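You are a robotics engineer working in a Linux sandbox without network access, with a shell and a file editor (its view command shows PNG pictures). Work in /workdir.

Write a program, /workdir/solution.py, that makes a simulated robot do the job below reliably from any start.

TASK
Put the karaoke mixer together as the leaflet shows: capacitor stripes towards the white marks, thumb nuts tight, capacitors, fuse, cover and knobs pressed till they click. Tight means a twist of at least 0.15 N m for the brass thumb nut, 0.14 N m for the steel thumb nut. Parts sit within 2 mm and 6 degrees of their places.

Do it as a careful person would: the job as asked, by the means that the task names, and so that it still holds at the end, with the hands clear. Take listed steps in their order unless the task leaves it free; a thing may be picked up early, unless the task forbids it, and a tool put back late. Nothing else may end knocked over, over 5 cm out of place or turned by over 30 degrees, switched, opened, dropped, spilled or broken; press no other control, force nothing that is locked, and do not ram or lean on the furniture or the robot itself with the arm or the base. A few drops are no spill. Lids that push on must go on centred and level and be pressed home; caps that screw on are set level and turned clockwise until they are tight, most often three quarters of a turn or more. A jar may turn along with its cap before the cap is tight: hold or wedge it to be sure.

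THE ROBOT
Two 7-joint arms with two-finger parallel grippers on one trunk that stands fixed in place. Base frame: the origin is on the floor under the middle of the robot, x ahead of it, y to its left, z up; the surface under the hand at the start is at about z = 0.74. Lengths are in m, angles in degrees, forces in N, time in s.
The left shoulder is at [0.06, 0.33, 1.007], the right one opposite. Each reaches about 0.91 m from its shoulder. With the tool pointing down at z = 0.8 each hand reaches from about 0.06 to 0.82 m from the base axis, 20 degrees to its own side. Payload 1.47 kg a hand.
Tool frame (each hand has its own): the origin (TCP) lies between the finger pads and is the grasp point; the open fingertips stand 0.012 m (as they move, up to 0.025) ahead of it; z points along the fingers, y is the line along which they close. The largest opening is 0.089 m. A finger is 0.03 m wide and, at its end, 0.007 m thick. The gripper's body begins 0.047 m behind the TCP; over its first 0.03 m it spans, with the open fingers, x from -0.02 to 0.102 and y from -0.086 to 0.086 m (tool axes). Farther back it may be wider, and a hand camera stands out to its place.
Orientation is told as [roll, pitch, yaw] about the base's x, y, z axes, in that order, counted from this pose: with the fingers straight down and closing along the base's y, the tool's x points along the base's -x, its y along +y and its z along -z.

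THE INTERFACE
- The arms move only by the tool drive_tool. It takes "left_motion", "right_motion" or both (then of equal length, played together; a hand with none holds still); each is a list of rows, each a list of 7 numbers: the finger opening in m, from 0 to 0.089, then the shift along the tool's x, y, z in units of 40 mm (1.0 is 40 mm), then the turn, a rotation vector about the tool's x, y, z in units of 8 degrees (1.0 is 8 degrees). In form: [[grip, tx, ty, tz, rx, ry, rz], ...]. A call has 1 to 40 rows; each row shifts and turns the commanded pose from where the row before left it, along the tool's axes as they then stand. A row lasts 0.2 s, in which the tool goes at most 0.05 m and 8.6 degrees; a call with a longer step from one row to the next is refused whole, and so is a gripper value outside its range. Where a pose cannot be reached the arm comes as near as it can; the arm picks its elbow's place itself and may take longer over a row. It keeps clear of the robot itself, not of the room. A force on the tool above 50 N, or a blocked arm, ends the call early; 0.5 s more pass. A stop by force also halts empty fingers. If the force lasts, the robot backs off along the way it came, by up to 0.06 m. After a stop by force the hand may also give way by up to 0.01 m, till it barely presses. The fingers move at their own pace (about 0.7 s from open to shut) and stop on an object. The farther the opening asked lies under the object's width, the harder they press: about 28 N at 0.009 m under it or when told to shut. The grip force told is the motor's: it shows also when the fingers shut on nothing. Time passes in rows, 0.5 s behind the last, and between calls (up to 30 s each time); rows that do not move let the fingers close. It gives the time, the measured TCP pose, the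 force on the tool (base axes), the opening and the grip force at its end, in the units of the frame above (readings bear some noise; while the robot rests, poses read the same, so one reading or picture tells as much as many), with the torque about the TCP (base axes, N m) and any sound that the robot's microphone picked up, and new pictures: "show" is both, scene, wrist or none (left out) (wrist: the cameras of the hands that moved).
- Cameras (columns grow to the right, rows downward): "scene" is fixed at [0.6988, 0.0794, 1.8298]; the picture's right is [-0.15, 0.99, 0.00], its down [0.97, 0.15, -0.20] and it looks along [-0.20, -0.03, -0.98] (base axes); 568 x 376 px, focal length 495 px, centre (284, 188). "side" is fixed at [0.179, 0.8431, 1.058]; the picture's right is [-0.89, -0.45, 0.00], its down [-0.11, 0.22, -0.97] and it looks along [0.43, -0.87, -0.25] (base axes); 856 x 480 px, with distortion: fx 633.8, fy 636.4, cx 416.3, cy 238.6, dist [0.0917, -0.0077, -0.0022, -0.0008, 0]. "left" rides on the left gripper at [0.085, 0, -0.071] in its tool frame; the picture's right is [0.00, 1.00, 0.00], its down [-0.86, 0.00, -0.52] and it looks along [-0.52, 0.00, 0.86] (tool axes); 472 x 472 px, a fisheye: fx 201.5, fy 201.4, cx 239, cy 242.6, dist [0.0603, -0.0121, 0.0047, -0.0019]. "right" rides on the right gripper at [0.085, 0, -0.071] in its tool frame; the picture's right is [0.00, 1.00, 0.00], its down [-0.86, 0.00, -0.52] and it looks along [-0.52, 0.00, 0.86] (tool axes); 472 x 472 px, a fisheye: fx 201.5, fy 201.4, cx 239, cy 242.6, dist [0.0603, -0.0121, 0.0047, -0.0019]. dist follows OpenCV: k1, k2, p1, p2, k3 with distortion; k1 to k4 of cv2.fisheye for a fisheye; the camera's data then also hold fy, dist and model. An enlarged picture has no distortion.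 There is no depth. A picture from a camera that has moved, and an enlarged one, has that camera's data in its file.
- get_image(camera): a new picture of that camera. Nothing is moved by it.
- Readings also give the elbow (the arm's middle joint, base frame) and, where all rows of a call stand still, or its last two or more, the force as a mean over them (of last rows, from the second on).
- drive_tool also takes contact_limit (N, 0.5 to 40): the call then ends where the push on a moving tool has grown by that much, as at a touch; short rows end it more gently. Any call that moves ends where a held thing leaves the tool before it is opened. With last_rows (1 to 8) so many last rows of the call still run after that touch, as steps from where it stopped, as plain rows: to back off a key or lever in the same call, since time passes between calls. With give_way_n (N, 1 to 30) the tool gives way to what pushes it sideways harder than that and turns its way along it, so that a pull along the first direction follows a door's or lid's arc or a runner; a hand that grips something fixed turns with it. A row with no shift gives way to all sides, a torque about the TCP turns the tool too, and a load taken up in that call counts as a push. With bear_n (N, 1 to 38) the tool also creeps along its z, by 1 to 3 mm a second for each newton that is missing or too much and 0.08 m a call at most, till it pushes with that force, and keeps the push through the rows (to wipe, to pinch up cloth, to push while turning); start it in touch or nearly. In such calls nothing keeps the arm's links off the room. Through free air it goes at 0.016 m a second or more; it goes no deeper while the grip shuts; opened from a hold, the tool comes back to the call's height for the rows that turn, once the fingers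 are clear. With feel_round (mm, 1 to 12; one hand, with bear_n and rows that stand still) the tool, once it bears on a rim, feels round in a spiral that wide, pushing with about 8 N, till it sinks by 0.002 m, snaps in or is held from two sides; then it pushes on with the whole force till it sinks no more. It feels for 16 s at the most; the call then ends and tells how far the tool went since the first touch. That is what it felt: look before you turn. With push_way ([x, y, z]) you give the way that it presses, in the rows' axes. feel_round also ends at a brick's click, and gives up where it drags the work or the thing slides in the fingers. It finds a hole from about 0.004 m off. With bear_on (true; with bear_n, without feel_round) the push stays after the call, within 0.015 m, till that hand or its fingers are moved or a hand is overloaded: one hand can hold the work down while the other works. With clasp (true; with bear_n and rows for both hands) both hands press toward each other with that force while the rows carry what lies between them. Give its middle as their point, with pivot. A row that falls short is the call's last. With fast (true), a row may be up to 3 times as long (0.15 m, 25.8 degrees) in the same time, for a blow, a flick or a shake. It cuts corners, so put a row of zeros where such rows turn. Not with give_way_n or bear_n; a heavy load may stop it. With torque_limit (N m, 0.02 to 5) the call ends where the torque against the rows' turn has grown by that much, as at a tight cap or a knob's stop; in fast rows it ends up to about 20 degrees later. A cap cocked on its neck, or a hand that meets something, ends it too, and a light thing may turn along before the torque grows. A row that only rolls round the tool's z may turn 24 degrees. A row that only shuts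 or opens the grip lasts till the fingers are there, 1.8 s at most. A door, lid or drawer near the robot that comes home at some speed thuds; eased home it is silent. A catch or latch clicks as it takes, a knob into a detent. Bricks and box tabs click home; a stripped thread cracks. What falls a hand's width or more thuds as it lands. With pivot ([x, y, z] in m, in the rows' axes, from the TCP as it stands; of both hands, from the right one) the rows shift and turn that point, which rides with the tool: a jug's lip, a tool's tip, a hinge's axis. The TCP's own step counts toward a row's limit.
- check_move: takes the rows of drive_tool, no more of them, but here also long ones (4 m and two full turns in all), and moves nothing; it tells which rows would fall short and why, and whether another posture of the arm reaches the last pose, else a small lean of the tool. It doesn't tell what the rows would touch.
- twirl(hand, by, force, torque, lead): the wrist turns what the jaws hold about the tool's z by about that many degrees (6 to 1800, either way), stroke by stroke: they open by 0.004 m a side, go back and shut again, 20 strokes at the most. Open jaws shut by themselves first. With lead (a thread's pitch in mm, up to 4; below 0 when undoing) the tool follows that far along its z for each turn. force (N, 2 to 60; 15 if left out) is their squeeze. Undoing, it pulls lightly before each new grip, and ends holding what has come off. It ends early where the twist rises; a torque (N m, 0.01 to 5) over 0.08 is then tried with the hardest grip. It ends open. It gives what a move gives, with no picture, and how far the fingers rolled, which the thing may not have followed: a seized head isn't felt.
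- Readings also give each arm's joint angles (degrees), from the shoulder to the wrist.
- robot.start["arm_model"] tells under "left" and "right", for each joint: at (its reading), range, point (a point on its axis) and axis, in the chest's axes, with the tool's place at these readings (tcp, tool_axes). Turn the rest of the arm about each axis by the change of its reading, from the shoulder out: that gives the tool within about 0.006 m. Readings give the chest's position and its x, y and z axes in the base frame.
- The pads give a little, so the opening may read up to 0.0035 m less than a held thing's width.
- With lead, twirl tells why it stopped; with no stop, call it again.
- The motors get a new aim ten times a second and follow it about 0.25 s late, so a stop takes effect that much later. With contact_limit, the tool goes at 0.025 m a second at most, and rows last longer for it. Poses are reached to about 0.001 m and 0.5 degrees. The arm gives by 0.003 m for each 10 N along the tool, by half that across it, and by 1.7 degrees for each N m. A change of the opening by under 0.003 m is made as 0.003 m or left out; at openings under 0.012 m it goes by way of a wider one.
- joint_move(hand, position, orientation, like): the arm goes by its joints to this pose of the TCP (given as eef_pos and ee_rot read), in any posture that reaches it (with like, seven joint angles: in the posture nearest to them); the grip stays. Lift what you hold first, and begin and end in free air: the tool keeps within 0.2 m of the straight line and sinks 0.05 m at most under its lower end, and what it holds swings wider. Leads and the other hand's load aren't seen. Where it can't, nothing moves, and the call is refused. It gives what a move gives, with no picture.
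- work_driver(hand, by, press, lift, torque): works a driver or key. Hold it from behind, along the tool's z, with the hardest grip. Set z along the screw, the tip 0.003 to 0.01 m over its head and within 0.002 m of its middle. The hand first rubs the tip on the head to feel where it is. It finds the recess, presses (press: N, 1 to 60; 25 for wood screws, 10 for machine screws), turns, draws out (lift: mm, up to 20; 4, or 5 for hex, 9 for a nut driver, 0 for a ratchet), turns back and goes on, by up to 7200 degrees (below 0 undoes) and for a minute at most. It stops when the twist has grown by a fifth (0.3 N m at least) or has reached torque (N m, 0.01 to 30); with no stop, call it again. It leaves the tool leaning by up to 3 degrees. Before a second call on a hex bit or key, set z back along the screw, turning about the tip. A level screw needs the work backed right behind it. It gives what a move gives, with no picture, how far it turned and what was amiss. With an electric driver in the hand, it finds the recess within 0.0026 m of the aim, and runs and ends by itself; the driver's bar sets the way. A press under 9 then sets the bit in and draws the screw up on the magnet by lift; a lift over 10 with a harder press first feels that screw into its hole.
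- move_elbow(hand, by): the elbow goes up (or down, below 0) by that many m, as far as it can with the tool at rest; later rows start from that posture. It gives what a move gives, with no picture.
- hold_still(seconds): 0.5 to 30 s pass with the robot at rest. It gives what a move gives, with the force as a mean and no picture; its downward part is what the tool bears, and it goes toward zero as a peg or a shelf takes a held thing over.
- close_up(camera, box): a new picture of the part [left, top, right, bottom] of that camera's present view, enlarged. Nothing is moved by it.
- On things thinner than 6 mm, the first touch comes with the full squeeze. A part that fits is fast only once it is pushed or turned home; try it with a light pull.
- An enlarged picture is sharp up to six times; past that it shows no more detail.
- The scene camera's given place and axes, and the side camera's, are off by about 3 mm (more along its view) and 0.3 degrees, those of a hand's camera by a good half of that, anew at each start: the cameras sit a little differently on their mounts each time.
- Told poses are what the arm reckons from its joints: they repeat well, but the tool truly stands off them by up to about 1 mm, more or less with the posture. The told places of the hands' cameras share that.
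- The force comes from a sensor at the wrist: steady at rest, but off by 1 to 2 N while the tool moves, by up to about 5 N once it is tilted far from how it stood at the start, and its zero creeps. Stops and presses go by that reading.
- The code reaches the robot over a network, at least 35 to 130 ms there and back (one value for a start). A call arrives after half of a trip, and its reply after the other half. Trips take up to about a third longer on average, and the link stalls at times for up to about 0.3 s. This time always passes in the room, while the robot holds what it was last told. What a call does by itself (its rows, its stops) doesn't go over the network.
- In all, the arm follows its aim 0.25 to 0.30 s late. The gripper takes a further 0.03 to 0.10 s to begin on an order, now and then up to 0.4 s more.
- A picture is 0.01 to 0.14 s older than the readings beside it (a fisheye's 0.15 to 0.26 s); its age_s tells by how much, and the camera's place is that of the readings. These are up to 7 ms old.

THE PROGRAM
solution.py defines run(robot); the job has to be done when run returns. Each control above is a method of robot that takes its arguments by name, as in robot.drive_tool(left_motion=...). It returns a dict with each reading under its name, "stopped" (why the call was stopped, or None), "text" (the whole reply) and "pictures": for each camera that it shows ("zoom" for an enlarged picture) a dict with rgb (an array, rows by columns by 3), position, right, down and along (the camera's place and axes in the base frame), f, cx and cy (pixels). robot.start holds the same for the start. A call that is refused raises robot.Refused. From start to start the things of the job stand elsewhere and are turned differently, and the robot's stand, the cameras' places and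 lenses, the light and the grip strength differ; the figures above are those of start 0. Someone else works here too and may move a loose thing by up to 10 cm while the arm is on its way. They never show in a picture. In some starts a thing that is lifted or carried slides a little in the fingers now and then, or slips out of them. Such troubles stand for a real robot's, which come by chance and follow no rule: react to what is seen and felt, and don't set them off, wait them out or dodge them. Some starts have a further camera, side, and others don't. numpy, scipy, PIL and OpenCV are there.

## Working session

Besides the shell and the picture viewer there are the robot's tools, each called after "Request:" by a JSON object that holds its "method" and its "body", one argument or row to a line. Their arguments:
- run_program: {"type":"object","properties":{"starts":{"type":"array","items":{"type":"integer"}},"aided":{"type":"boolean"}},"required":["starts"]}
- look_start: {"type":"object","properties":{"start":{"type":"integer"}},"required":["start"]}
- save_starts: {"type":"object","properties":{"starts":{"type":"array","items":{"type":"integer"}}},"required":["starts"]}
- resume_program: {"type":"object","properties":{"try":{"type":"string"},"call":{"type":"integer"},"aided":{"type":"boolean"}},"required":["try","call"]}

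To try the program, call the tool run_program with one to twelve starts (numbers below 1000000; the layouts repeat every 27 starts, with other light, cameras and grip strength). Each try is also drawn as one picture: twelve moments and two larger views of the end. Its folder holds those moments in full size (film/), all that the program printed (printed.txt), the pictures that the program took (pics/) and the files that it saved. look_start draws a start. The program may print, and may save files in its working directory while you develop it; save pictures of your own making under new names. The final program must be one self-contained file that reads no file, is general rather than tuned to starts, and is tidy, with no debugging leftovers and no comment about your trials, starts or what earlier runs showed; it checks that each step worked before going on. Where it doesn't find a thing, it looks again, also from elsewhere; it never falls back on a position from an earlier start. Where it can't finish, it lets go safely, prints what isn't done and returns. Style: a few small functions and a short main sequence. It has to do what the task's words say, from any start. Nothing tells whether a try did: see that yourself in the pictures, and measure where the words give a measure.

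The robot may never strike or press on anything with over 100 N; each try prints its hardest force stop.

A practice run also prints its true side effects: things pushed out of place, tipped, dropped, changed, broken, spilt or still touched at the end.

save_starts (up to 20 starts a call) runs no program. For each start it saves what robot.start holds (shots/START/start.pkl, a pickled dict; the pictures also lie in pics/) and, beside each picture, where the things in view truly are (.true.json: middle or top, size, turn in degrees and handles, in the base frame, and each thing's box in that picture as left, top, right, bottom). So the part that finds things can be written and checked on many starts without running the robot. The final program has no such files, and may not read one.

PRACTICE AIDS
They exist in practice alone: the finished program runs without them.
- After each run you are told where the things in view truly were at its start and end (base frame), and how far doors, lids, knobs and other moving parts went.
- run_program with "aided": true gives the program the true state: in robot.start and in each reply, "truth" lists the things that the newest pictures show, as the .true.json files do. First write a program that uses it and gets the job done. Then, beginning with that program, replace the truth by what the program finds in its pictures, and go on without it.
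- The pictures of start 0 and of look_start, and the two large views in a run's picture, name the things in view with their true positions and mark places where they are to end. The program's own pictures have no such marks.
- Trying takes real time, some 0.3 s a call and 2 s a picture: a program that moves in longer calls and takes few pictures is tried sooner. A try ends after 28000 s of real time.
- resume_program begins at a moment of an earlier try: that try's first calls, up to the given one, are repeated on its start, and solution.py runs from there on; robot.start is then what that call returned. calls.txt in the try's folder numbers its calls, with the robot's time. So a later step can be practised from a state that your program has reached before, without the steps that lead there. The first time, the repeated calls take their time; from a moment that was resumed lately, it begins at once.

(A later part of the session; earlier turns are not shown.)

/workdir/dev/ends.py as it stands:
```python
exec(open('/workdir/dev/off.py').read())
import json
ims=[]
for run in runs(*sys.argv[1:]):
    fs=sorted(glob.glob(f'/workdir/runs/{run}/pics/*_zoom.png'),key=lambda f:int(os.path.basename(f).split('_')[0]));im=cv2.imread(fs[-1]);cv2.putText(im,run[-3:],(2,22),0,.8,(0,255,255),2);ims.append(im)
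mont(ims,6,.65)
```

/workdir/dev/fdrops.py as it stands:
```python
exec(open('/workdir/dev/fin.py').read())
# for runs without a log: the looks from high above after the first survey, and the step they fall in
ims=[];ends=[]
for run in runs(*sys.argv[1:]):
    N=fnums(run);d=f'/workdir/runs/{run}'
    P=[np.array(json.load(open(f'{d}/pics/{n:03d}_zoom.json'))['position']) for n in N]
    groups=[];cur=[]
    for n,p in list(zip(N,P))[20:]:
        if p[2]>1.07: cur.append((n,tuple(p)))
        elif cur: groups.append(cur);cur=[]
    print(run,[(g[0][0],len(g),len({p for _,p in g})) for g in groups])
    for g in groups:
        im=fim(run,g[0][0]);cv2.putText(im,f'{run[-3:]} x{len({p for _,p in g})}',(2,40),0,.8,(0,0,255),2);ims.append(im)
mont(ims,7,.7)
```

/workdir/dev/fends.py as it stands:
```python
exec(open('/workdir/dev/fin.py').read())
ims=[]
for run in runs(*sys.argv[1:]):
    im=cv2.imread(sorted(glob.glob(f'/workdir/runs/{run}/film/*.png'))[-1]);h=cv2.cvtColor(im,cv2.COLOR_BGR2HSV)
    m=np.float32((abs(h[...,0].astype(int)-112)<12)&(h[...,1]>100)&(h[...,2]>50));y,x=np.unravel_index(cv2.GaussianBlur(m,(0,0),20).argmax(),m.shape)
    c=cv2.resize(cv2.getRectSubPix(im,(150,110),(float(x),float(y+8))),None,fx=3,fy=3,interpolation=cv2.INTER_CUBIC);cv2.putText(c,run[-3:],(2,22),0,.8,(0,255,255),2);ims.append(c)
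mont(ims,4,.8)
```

Request:
{"method": "run_program", "body": {
  "starts": [308,309,310,311,312,313,314,315,316,317]
}}

```text
start 308: the program ran to its end; ended at 1253 s after 541 calls; force stops 0; side effects: none; picture: runs/045_start308/film.png
truly, at the start (base frame, m): mixer chassis middle [0.487, -0.084, 0.764], turned -88.0 degrees; ring transformer middle [0.526, 0.159, 0.752], turned -20.0 degrees; clamp disc middle [0.797, 0.318, 0.743], turned 137.0 degrees; black heat sink middle [0.746, -0.401, 0.758], turned -142.0 degrees; brown tone board middle [0.445, 0.224, 0.754], turned 90.0 degrees; radio module middle [0.533, -0.354, 0.748], turned 87.0 degrees; blue face plate middle [0.667, 0.04, 0.753], turned -93.0 degrees; brass thumb nut middle [0.688, 0.391, 0.745], turned -143.0 degrees; blue capacitor middle [0.486, -0.406, 0.756], turned 158.0 degrees; blue capacitor middle [0.674, -0.438, 0.756], turned 28.0 degrees; red fuse middle [0.677, -0.373, 0.743], turned -139.0 degrees; steel thumb nut middle [0.775, 0.205, 0.745], turned 161.0 degrees; steel thumb nut middle [0.539, 0.09, 0.745], turned 145.0 degrees; black knob middle [0.701, -0.311, 0.748], turned 162.0 degrees; black knob middle [0.523, -0.449, 0.748], turned -130.0 degrees; black knob middle [0.567, -0.259, 0.748], turned 63.0 degrees
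truly, at the end (base frame, m): mixer chassis middle [0.485, -0.085, 0.764], turned -88.0 degrees; ring transformer middle [0.515, -0.003, 0.759], turned 72.0 degrees; clamp disc middle [0.516, -0.003, 0.774], turned -102.0 degrees; black heat sink middle [0.521, -0.166, 0.769], turned 93.0 degrees; brown tone board middle [0.452, -0.087, 0.771], turned -88.0 degrees; radio module middle [0.449, -0.024, 0.766], turned -89.0 degrees; blue face plate middle [0.452, -0.086, 0.76], turned -88.0 degrees; brass thumb nut middle [0.516, -0.003, 0.783], turned -176.0 degrees; blue capacitor middle [0.519, -0.092, 0.767], turned -89.0 degrees; blue capacitor middle [0.517, -0.058, 0.767], turned -88.0 degrees; red fuse middle [0.52, -0.125, 0.764], turned 92.0 degrees; steel thumb nut middle [0.456, -0.187, 0.779], turned -126.0 degrees; steel thumb nut middle [0.449, 0.015, 0.779], turned 86.0 degrees; black knob middle [0.453, -0.123, 0.783], turned -109.0 degrees; black knob middle [0.452, -0.095, 0.783], turned -102.0 degrees; black knob middle [0.451, -0.067, 0.783], turned 129.0 degrees
The mixer is put together.

start 309: the program ran to its end; ended at 1153 s after 512 calls; force stops 0; side effects: none; picture: runs/045_start309/film.png
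truly, at the start (base frame, m): mixer chassis middle [0.635, -0.103, 0.764], turned -96.0 degrees; ring transformer middle [0.637, 0.074, 0.752], turned 88.0 degrees; clamp disc middle [0.576, 0.203, 0.743], turned -46.0 degrees; black heat sink middle [0.738, -0.41, 0.758], turned 170.0 degrees; brown tone board middle [0.788, 0.312, 0.754], turned 92.0 degrees; radio module middle [0.519, -0.118, 0.748], turned 168.0 degrees; blue face plate middle [0.777, 0.064, 0.753], turned -90.0 degrees; brass thumb nut middle [0.63, 0.317, 0.745], turned -29.0 degrees; blue capacitor middle [0.535, -0.311, 0.756], turned 113.0 degrees; blue capacitor middle [0.661, -0.39, 0.756], turned -112.0 degrees; red fuse middle [0.734, -0.361, 0.743], turned -73.0 degrees; steel thumb nut middle [0.587, 0.147, 0.745], turned 83.0 degrees; steel thumb nut middle [0.534, 0.067, 0.745], turned -107.0 degrees; black knob middle [0.524, -0.219, 0.748], turned 120.0 degrees; black knob middle [0.59, -0.474, 0.748], turned 162.0 degrees; black knob middle [0.698, -0.296, 0.748], turned -114.0 degrees
truly, at the end (base frame, m): mixer chassis middle [0.635, -0.103, 0.764], turned -96.0 degrees; ring transformer middle [0.676, -0.025, 0.759], turned 68.0 degrees; clamp disc middle [0.677, -0.026, 0.774], turned -67.0 degrees; black heat sink middle [0.66, -0.188, 0.769], turned -96.0 degrees; brown tone board middle [0.602, -0.1, 0.771], turned -96.0 degrees; radio module middle [0.608, -0.038, 0.766], turned -96.0 degrees; blue face plate middle [0.603, -0.1, 0.76], turned -96.0 degrees; brass thumb nut middle [0.676, -0.026, 0.783], turned -157.0 degrees; blue capacitor middle [0.667, -0.114, 0.767], turned -96.0 degrees; blue capacitor middle [0.671, -0.081, 0.767], turned -97.0 degrees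; red fuse middle [0.664, -0.147, 0.764], turned 84.0 degrees; steel thumb nut middle [0.592, -0.2, 0.779], turned 59.0 degrees; steel thumb nut middle [0.612, 0.001, 0.779], turned 122.0 degrees; black knob middle [0.601, -0.108, 0.783], turned 147.0 degrees; black knob middle [0.604, -0.08, 0.783], turned 123.0 degrees; black knob middle [0.598, -0.135, 0.783], turned -30.0 degrees
The mixer is put together.

start 310: the program ran to its end; ended at 1020 s after 465 calls; force stops 0; side effects: none; picture: runs/045_start310/film.png
truly, at the start (base frame, m): mixer chassis middle [0.541, 0.006, 0.764], turned -86.0 degrees; ring transformer middle [0.751, 0.29, 0.752], turned -71.0 degrees; clamp disc middle [0.554, 0.184, 0.743], turned -176.0 degrees; black heat sink middle [0.655, -0.376, 0.758], turned 125.0 degrees; brown tone board middle [0.506, 0.337, 0.754], turned -59.0 degrees; radio module middle [0.429, -0.053, 0.748], turned -10.0 degrees; blue face plate middle [0.66, 0.12, 0.753], turned -90.0 degrees; brass thumb nut middle [0.629, 0.308, 0.745], turned 0.0 degrees; blue capacitor middle [0.578, -0.148, 0.756], turned 67.0 degrees; blue capacitor middle [0.688, -0.427, 0.756], turned 115.0 degrees; red fuse middle [0.543, -0.314, 0.743], turned 133.0 degrees; steel thumb nut middle [0.495, 0.172, 0.745], turned 56.0 degrees; steel thumb nut middle [0.421, 0.13, 0.745], turned 71.0 degrees; black knob middle [0.509, -0.188, 0.748], turned 135.0 degrees; black knob middle [0.51, -0.24, 0.748], turned -26.0 degrees; black knob middle [0.605, -0.308, 0.748], turned 101.0 degrees
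truly, at the end (base frame, m): mixer chassis middle [0.541, 0.006, 0.764], turned -86.0 degrees; ring transformer middle [0.568, 0.089, 0.759], turned 39.0 degrees; clamp disc middle [0.569, 0.089, 0.774], turned -172.0 degrees; black heat sink middle [0.58, -0.073, 0.769], turned 94.0 degrees; brown tone board middle [0.507, 0.003, 0.771], turned -86.0 degrees; radio module middle [0.503, 0.066, 0.766], turned -86.0 degrees; blue face plate middle [0.508, 0.003, 0.76], turned -86.0 degrees; brass thumb nut middle [0.568, 0.089, 0.783], turned -24.0 degrees; blue capacitor middle [0.574, 0.0, 0.767], turned -86.0 degrees; blue capacitor middle [0.572, 0.034, 0.767], turned -87.0 degrees; red fuse middle [0.577, -0.032, 0.764], turned 94.0 degrees; steel thumb nut middle [0.515, -0.097, 0.779], turned -8.0 degrees; steel thumb nut middle [0.501, 0.104, 0.779], turned 129.0 degrees; black knob middle [0.508, -0.005, 0.783], turned 166.0 degrees; black knob middle [0.51, -0.033, 0.783], turned -19.0 degrees; black knob middle [0.506, 0.023, 0.783], turned 79.0 degrees
The mixer is put together.

start 311: the program ran to its end; ended at 1635 s after 597 calls; force stops 0; side effects: none; picture: runs/045_start311/film.png
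truly, at the start (base frame, m): mixer chassis middle [0.595, -0.115, 0.764], turned 110.0 degrees; ring transformer middle [0.663, 0.057, 0.752], turned -93.0 degrees; clamp disc middle [0.655, 0.165, 0.743], turned -90.0 degrees; black heat sink middle [0.713, -0.454, 0.758], turned -180.0 degrees; brown tone board middle [0.538, 0.207, 0.754], turned -93.0 degrees; radio module middle [0.57, -0.412, 0.748], turned -68.0 degrees; blue face plate middle [0.748, 0.155, 0.753], turned -83.0 degrees; brass thumb nut middle [0.84, 0.231, 0.745], turned -151.0 degrees; blue capacitor middle [0.629, -0.383, 0.756], turned -86.0 degrees; blue capacitor middle [0.608, -0.322, 0.756], turned 71.0 degrees; red fuse middle [0.698, -0.513, 0.743], turned 145.0 degrees; steel thumb nut middle [0.904, 0.194, 0.745], turned 166.0 degrees; steel thumb nut middle [0.681, 0.306, 0.745], turned -34.0 degrees; black knob middle [0.646, -0.292, 0.748], turned 89.0 degrees; black knob middle [0.511, -0.395, 0.748], turned 12.0 degrees; black knob middle [0.746, -0.021, 0.748], turned -94.0 degrees
truly, at the end (base frame, m): mixer chassis middle [0.595, -0.116, 0.764], turned 110.0 degrees; ring transformer middle [0.593, -0.203, 0.759], turned -132.0 degrees; clamp disc middle [0.592, -0.204, 0.774], turned -114.0 degrees; black heat sink middle [0.536, -0.051, 0.769], turned 110.0 degrees; brown tone board middle [0.626, -0.105, 0.771], turned 110.0 degrees; radio module middle [0.648, -0.163, 0.766], turned 111.0 degrees; blue face plate middle [0.626, -0.105, 0.76], turned 110.0 degrees; brass thumb nut middle [0.593, -0.203, 0.783], turned 69.0 degrees; blue capacitor middle [0.562, -0.12, 0.767], turned 110.0 degrees; blue capacitor middle [0.574, -0.152, 0.767], turned 111.0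 degrees; red fuse middle [0.55, -0.089, 0.764], turned -70.0 degrees; steel thumb nut middle [0.662, -0.199, 0.779], turned -18.0 degrees; steel thumb nut middle [0.591, -0.01, 0.779], turned 1.0 degrees; black knob middle [0.613, -0.071, 0.783], turned 90.0 degrees; black knob middle [0.623, -0.098, 0.783], turned -73.0 degrees; black knob middle [0.633, -0.124, 0.783], turned -92.0 degrees
The mixer is put together.

start 312: the program ran to its end; ended at 1100 s after 497 calls; force stops 0; side effects: none; picture: runs/045_start312/film.png
truly, at the start (base frame, m): mixer chassis middle [0.575, 0.03, 0.764], turned -90.0 degrees; ring transformer middle [0.707, 0.454, 0.752], turned 112.0 degrees; clamp disc middle [0.79, 0.42, 0.743], turned 68.0 degrees; black heat sink middle [0.626, -0.293, 0.758], turned 167.0 degrees; brown tone board middle [0.503, 0.307, 0.754], turned -89.0 degrees; radio module middle [0.51, -0.179, 0.748], turned 179.0 degrees; blue face plate middle [0.701, 0.202, 0.753], turned -88.0 degrees; brass thumb nut middle [0.625, 0.312, 0.745], turned -39.0 degrees; blue capacitor middle [0.595, -0.199, 0.756], turned 21.0 degrees; blue capacitor middle [0.502, -0.124, 0.756], turned 52.0 degrees; red fuse middle [0.475, -0.354, 0.743], turned 100.0 degrees; steel thumb nut middle [0.482, 0.144, 0.745], turned -94.0 degrees; steel thumb nut middle [0.602, 0.247, 0.745], turned 114.0 degrees; black knob middle [0.637, -0.36, 0.748], turned -152.0 degrees; black knob middle [0.471, -0.021, 0.748], turned 37.0 degrees; black knob middle [0.575, -0.158, 0.748], turned -130.0 degrees
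truly, at the end (base frame, m): mixer chassis middle [0.575, 0.031, 0.764], turned -90.0 degrees; ring transformer middle [0.608, 0.111, 0.759], turned 82.0 degrees; clamp disc middle [0.608, 0.111, 0.774], turned 54.0 degrees; black heat sink middle [0.608, -0.051, 0.769], turned -90.0 degrees; brown tone board middle [0.541, 0.03, 0.771], turned -90.0 degrees; radio module middle [0.541, 0.093, 0.766], turned -90.0 degrees; blue face plate middle [0.543, 0.031, 0.76], turned -90.0 degrees; brass thumb nut middle [0.608, 0.112, 0.783], turned -61.0 degrees; blue capacitor middle [0.608, 0.057, 0.767], turned -90.0 degrees; blue capacitor middle [0.608, 0.023, 0.767], turned -90.0 degrees; red fuse middle [0.609, -0.01, 0.764], turned 90.0 degrees; steel thumb nut middle [0.542, 0.132, 0.779], turned 178.0 degrees; steel thumb nut middle [0.542, -0.07, 0.779], turned 68.0 degrees; black knob middle [0.541, 0.05, 0.783], turned 174.0 degrees; black knob middle [0.541, 0.022, 0.783], turned 67.0 degrees; black knob middle [0.541, -0.006, 0.783], turned -127.0 degrees
The mixer is put together.

start 313: the program ran to its end; ended at 1081 s after 496 calls; force stops 0; side effects: none; picture: runs/045_start313/film.png
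truly, at the start (base frame, m): mixer chassis middle [0.569, -0.117, 0.764], turned -90.0 degrees; ring transformer middle [0.617, 0.168, 0.752], turned 56.0 degrees; clamp disc middle [0.717, 0.179, 0.743], turned -9.0 degrees; black heat sink middle [0.549, -0.307, 0.758], turned 83.0 degrees; brown tone board middle [0.519, 0.182, 0.754], turned -89.0 degrees; radio module middle [0.568, -0.395, 0.748], turned -96.0 degrees; blue face plate middle [0.71, 0.02, 0.753], turned -90.0 degrees; brass thumb nut middle [0.611, 0.256, 0.745], turned -83.0 degrees; blue capacitor middle [0.584, 0.073, 0.756], turned -128.0 degrees; blue capacitor middle [0.476, -0.16, 0.756], turned 11.0 degrees; red fuse middle [0.579, -0.262, 0.743], turned 10.0 degrees; steel thumb nut middle [0.651, 0.091, 0.745], turned 117.0 degrees; steel thumb nut middle [0.609, 0.033, 0.745], turned -172.0 degrees; black knob middle [0.565, -0.459, 0.748], turned -138.0 degrees; black knob middle [0.468, -0.199, 0.748], turned -51.0 degrees; black knob middle [0.728, -0.411, 0.748], turned 104.0 degrees
truly, at the end (base frame, m): mixer chassis middle [0.568, -0.117, 0.764], turned -90.0 degrees; ring transformer middle [0.601, -0.037, 0.759], turned 163.0 degrees; clamp disc middle [0.601, -0.037, 0.774], turned -9.0 degrees; black heat sink middle [0.601, -0.199, 0.769], turned 89.0 degrees; brown tone board middle [0.535, -0.117, 0.771], turned -90.0 degrees; radio module middle [0.535, -0.054, 0.766], turned -90.0 degrees; blue face plate middle [0.536, -0.117, 0.76], turned -90.0 degrees; brass thumb nut middle [0.601, -0.036, 0.783], turned -106.0 degrees; blue capacitor middle [0.601, -0.091, 0.767], turned -91.0 degrees; blue capacitor middle [0.601, -0.125, 0.767], turned -90.0 degrees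; red fuse middle [0.602, -0.158, 0.764], turned 90.0 degrees; steel thumb nut middle [0.535, -0.218, 0.779], turned 48.0 degrees; steel thumb nut middle [0.536, -0.016, 0.779], turned -128.0 degrees; black knob middle [0.534, -0.153, 0.783], turned 41.0 degrees; black knob middle [0.535, -0.097, 0.783], turned 3.0 degrees; black knob middle [0.535, -0.125, 0.783], turned 153.0 degrees
The mixer is put together.

start 314: the program ran to its end; ended at 1097 s after 481 calls; force stops 0; side effects: none; picture: runs/045_start314/film.png
truly, at the start (base frame, m): mixer chassis middle [0.525, -0.07, 0.764], turned -90.0 degrees; ring transformer middle [0.569, 0.102, 0.752], turned -135.0 degrees; clamp disc middle [0.415, 0.044, 0.743], turned 146.0 degrees; black heat sink middle [0.65, -0.403, 0.758], turned 96.0 degrees; brown tone board middle [0.445, 0.23, 0.754], turned -87.0 degrees; radio module middle [0.558, -0.412, 0.748], turned 117.0 degrees; blue face plate middle [0.66, 0.07, 0.753], turned -90.0 degrees; brass thumb nut middle [0.522, 0.186, 0.745], turned 155.0 degrees; blue capacitor middle [0.525, -0.255, 0.756], turned 109.0 degrees; blue capacitor middle [0.595, -0.251, 0.756], turned -25.0 degrees; red fuse middle [0.717, -0.367, 0.743], turned 141.0 degrees; steel thumb nut middle [0.56, 0.307, 0.745], turned -136.0 degrees; steel thumb nut middle [0.631, 0.262, 0.745], turned 65.0 degrees; black knob middle [0.578, -0.315, 0.748], turned 145.0 degrees; black knob middle [0.431, -0.437, 0.748], turned -3.0 degrees; black knob middle [0.418, -0.204, 0.748], turned -163.0 degrees
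truly, at the end (base frame, m): mixer chassis middle [0.525, -0.071, 0.764], turned -90.0 degrees; ring transformer middle [0.557, 0.01, 0.759], turned -29.0 degrees; clamp disc middle [0.558, 0.01, 0.774], turned 148.0 degrees; black heat sink middle [0.558, -0.152, 0.769], turned 90.0 degrees; brown tone board middle [0.491, -0.071, 0.771], turned -90.0 degrees; radio module middle [0.491, -0.009, 0.766], turned -90.0 degrees; blue face plate middle [0.492, -0.07, 0.76], turned -90.0 degrees; brass thumb nut middle [0.557, 0.011, 0.783], turned 138.0 degrees; blue capacitor middle [0.558, -0.078, 0.767], turned -90.0 degrees; blue capacitor middle [0.558, -0.044, 0.767], turned -89.0 degrees; red fuse middle [0.558, -0.111, 0.764], turned 90.0 degrees; steel thumb nut middle [0.491, 0.03, 0.779], turned -48.0 degrees; steel thumb nut middle [0.492, -0.172, 0.779], turned 19.0 degrees; black knob middle [0.491, -0.079, 0.783], turned 104.0 degrees; black knob middle [0.491, -0.107, 0.783], turned -6.0 degrees; black knob middle [0.491, -0.051, 0.783], turned -84.0 degrees
The mixer is put together.

start 315: the program ran to its end; ended at 1303 s after 562 calls; force stops 0; side effects: none; picture: runs/045_start315/film.png
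truly, at the start (base frame, m): mixer chassis middle [0.592, -0.038, 0.764], turned -90.0 degrees; ring transformer middle [0.543, 0.163, 0.752], turned -158.0 degrees; clamp disc middle [0.705, 0.347, 0.743], turned -97.0 degrees; black heat sink middle [0.516, -0.248, 0.758], turned 101.0 degrees; brown tone board middle [0.537, 0.337, 0.754], turned 81.0 degrees; radio module middle [0.581, -0.332, 0.748], turned -178.0 degrees; blue face plate middle [0.71, 0.07, 0.753], turned -90.0 degrees; brass thumb nut middle [0.684, 0.272, 0.745], turned 95.0 degrees; blue capacitor middle [0.689, -0.417, 0.756], turned 83.0 degrees; blue capacitor middle [0.516, -0.435, 0.756], turned -74.0 degrees; red fuse middle [0.846, -0.312, 0.743], turned 54.0 degrees; steel thumb nut middle [0.476, 0.183, 0.745], turned -92.0 degrees; steel thumb nut middle [0.474, 0.097, 0.745], turned 38.0 degrees; black knob middle [0.49, -0.062, 0.748], turned -55.0 degrees; black knob middle [0.652, -0.413, 0.748], turned -103.0 degrees; black knob middle [0.64, -0.196, 0.748], turned 65.0 degrees
truly, at the end (base frame, m): mixer chassis middle [0.59, -0.039, 0.764], turned -90.0 degrees; ring transformer middle [0.623, 0.042, 0.759], turned -95.0 degrees; clamp disc middle [0.623, 0.041, 0.774], turned 70.0 degrees; black heat sink middle [0.623, -0.121, 0.769], turned -90.0 degrees; brown tone board middle [0.556, -0.04, 0.771], turned -90.0 degrees; radio module middle [0.556, 0.023, 0.766], turned -90.0 degrees; blue face plate middle [0.557, -0.04, 0.76], turned -90.0 degrees; brass thumb nut middle [0.623, 0.042, 0.783], turned 72.0 degrees; blue capacitor middle [0.623, -0.013, 0.767], turned -91.0 degrees; blue capacitor middle [0.623, -0.047, 0.767], turned -89.0 degrees; steel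 thumb nut middle [0.557, -0.14, 0.779], turned 130.0 degrees; steel thumb nut middle [0.557, 0.062, 0.779], turned -74.0 degrees; black knob middle [0.556, -0.02, 0.783], turned 91.0 degrees; black knob middle [0.556, -0.048, 0.783], turned -69.0 degrees; black knob middle [0.556, -0.076, 0.783], turned -35.0 degrees; large volume knob middle [0.556, -0.109, 0.783], turned 81.0 degrees
The mixer is put together.

start 316: the program ran to its end; ended at 1107 s after 483 calls; force stops 0; side effects: none; picture: runs/045_start316/film.png
truly, at the start (base frame, m): mixer chassis middle [0.575, -0.07, 0.764], turned -90.0 degrees; ring transformer middle [0.781, 0.241, 0.752], turned 168.0 degrees; clamp disc middle [0.611, 0.136, 0.743], turned 10.0 degrees; black heat sink middle [0.526, -0.272, 0.758], turned -146.0 degrees; brown tone board middle [0.523, 0.208, 0.754], turned -88.0 degrees; radio module middle [0.614, -0.276, 0.748], turned 74.0 degrees; blue face plate middle [0.71, 0.07, 0.753], turned -90.0 degrees; brass thumb nut middle [0.478, 0.045, 0.745], turned -160.0 degrees; blue capacitor middle [0.664, -0.379, 0.756], turned 16.0 degrees; blue capacitor middle [0.604, -0.473, 0.756], turned -165.0 degrees; red fuse middle [0.662, -0.121, 0.743], turned -18.0 degrees; steel thumb nut middle [0.453, 0.18, 0.745], turned -14.0 degrees; steel thumb nut middle [0.673, 0.243, 0.745], turned 126.0 degrees; black knob middle [0.603, 0.087, 0.748], turned -168.0 degrees; black knob middle [0.769, -0.376, 0.748], turned 28.0 degrees; black knob middle [0.6, -0.402, 0.748], turned 90.0 degrees
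truly, at the end (base frame, m): mixer chassis middle [0.575, -0.07, 0.764], turned -90.0 degrees; ring transformer middle [0.608, 0.012, 0.759], turned 138.0 degrees; clamp disc middle [0.608, 0.011, 0.774], turned 9.0 degrees; black heat sink middle [0.609, -0.152, 0.769], turned -90.0 degrees; brown tone board middle [0.543, -0.07, 0.771], turned -90.0 degrees; radio module middle [0.542, -0.008, 0.766], turned -90.0 degrees; blue face plate middle [0.543, -0.07, 0.76], turned -90.0 degrees; brass thumb nut middle [0.608, 0.011, 0.783], turned -178.0 degrees; blue capacitor middle [0.608, -0.078, 0.767], turned -89.0 degrees; blue capacitor middle [0.608, -0.044, 0.767], turned -91.0 degrees; red fuse middle [0.609, -0.111, 0.764], turned 90.0 degrees; steel thumb nut middle [0.542, 0.031, 0.779], turned -22.0 degrees; steel thumb nut middle [0.543, -0.171, 0.779], turned 180.0 degrees; black knob middle [0.542, -0.05, 0.783], turned -86.0 degrees; black knob middle [0.543, -0.106, 0.783], turned 115.0 degrees; black knob middle [0.543, -0.078, 0.783], turned 45.0 degrees
The mixer is put together.

start 317: the program ran to its end; ended at 1194 s after 552 calls; force stops 0; side effects: none; picture: runs/045_start317/film.png
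truly, at the start (base frame, m): mixer chassis middle [0.525, -0.02, 0.764], turned -90.0 degrees; ring transformer middle [0.622, 0.463, 0.752], turned 49.0 degrees; clamp disc middle [0.742, 0.243, 0.743], turned -126.0 degrees; black heat sink middle [0.775, -0.305, 0.758], turned -79.0 degrees; brown tone board middle [0.484, 0.332, 0.754], turned -68.0 degrees; radio module middle [0.542, -0.292, 0.748], turned 90.0 degrees; blue face plate middle [0.663, 0.137, 0.753], turned -95.0 degrees; brass thumb nut middle [0.625, 0.329, 0.745], turned -25.0 degrees; blue capacitor middle [0.42, 0.021, 0.756], turned 154.0 degrees; blue capacitor middle [0.662, -0.375, 0.756], turned 16.0 degrees; red fuse middle [0.662, -0.313, 0.743], turned 3.0 degrees; steel thumb nut middle [0.684, 0.325, 0.745], turned -109.0 degrees; steel thumb nut middle [0.492, 0.139, 0.745], turned -166.0 degrees; black knob middle [0.532, -0.384, 0.748], turned -38.0 degrees; black knob middle [0.598, -0.334, 0.748], turned -91.0 degrees; black knob middle [0.43, -0.186, 0.748], turned 137.0 degrees
truly, at the end (base frame, m): mixer chassis middle [0.525, -0.02, 0.764], turned -90.0 degrees; ring transformer middle [0.557, 0.061, 0.759], turned 4.0 degrees; clamp disc middle [0.558, 0.061, 0.774], turned 81.0 degrees; black heat sink middle [0.558, -0.102, 0.769], turned -89.0 degrees; brown tone board middle [0.492, -0.021, 0.771], turned -90.0 degrees; radio module middle [0.492, 0.041, 0.766], turned -90.0 degrees; blue face plate middle [0.493, -0.021, 0.76], turned -90.0 degrees; brass thumb nut middle [0.558, 0.061, 0.783], turned -44.0 degrees; blue capacitor middle [0.558, -0.028, 0.767], turned -90.0 degrees; blue capacitor middle [0.558, 0.006, 0.767], turned -90.0 degrees; steel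 thumb nut middle [0.492, -0.121, 0.779], turned 65.0 degrees; steel thumb nut middle [0.492, 0.081, 0.779], turned 89.0 degrees; black knob middle [0.492, -0.057, 0.783], turned -33.0 degrees; black knob middle [0.492, -0.029, 0.783], turned 179.0 degrees; black knob middle [0.491, -0.001, 0.783], turned 48.0 degrees; large volume knob middle [0.492, -0.09, 0.783], turned 94.0 degrees
The mixer is put together.
```

```bash
cd /workdir; cmp solution.py dev/final_v12.py && echo same; timeout 30 python3 dev/fdrops.py 045; timeout 20 python3 dev/ends.py 045; cp pics/m.png pics/m1.png; timeout 20 python3 dev/fends.py 045
```

```text
same
045_start308 [(254, 6, 3), (272, 18, 11)]
045_start309 []
045_start310 []
045_start311 [(381, 3, 3)]
045_start312 [(196, 12, 7)]
045_start313 [(376, 1, 1)]
045_start314 []
045_start315 [(61, 1, 1), (102, 3, 3)]
045_start316 []
045_start317 [(348, 6, 4)]
```

View /workdir/pics/m.png

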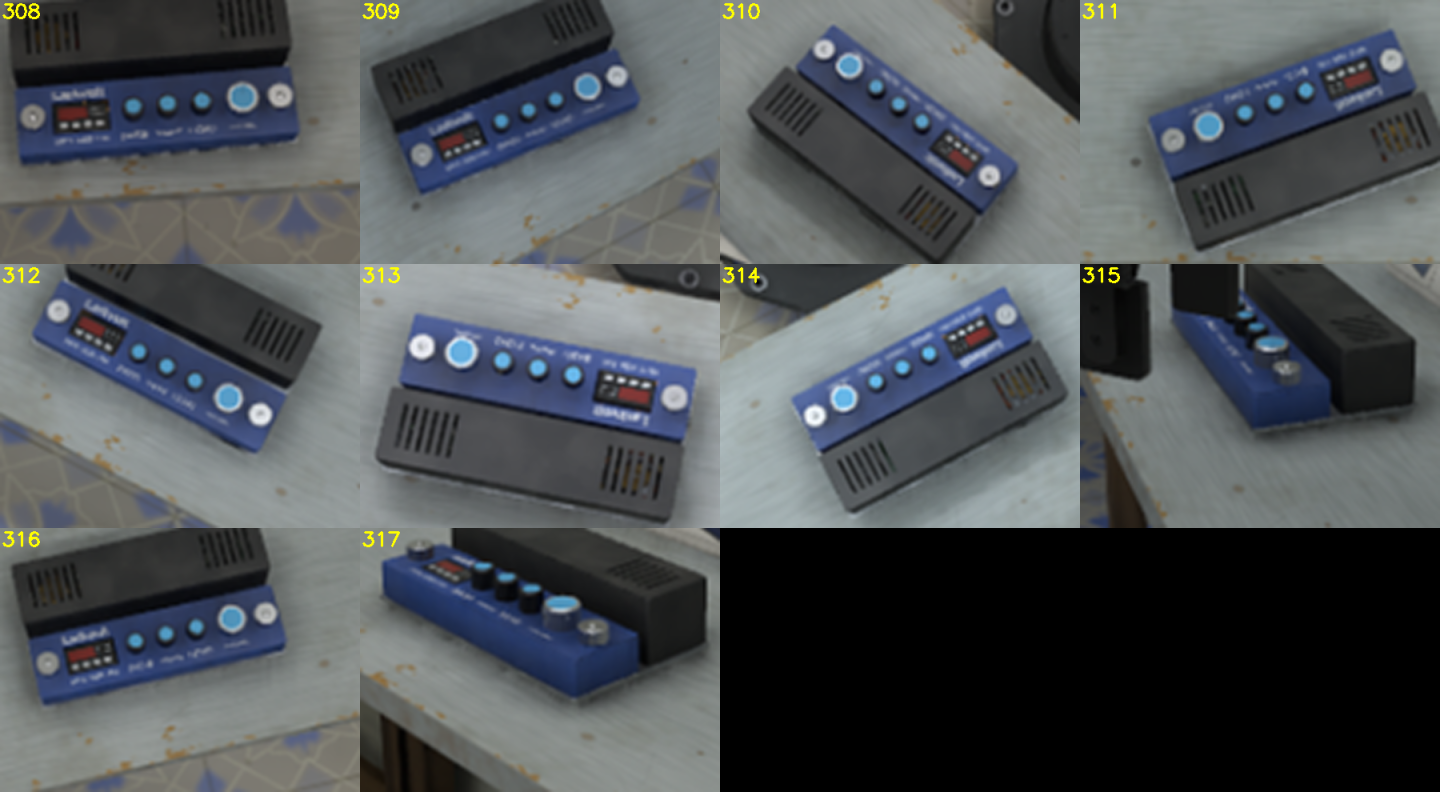

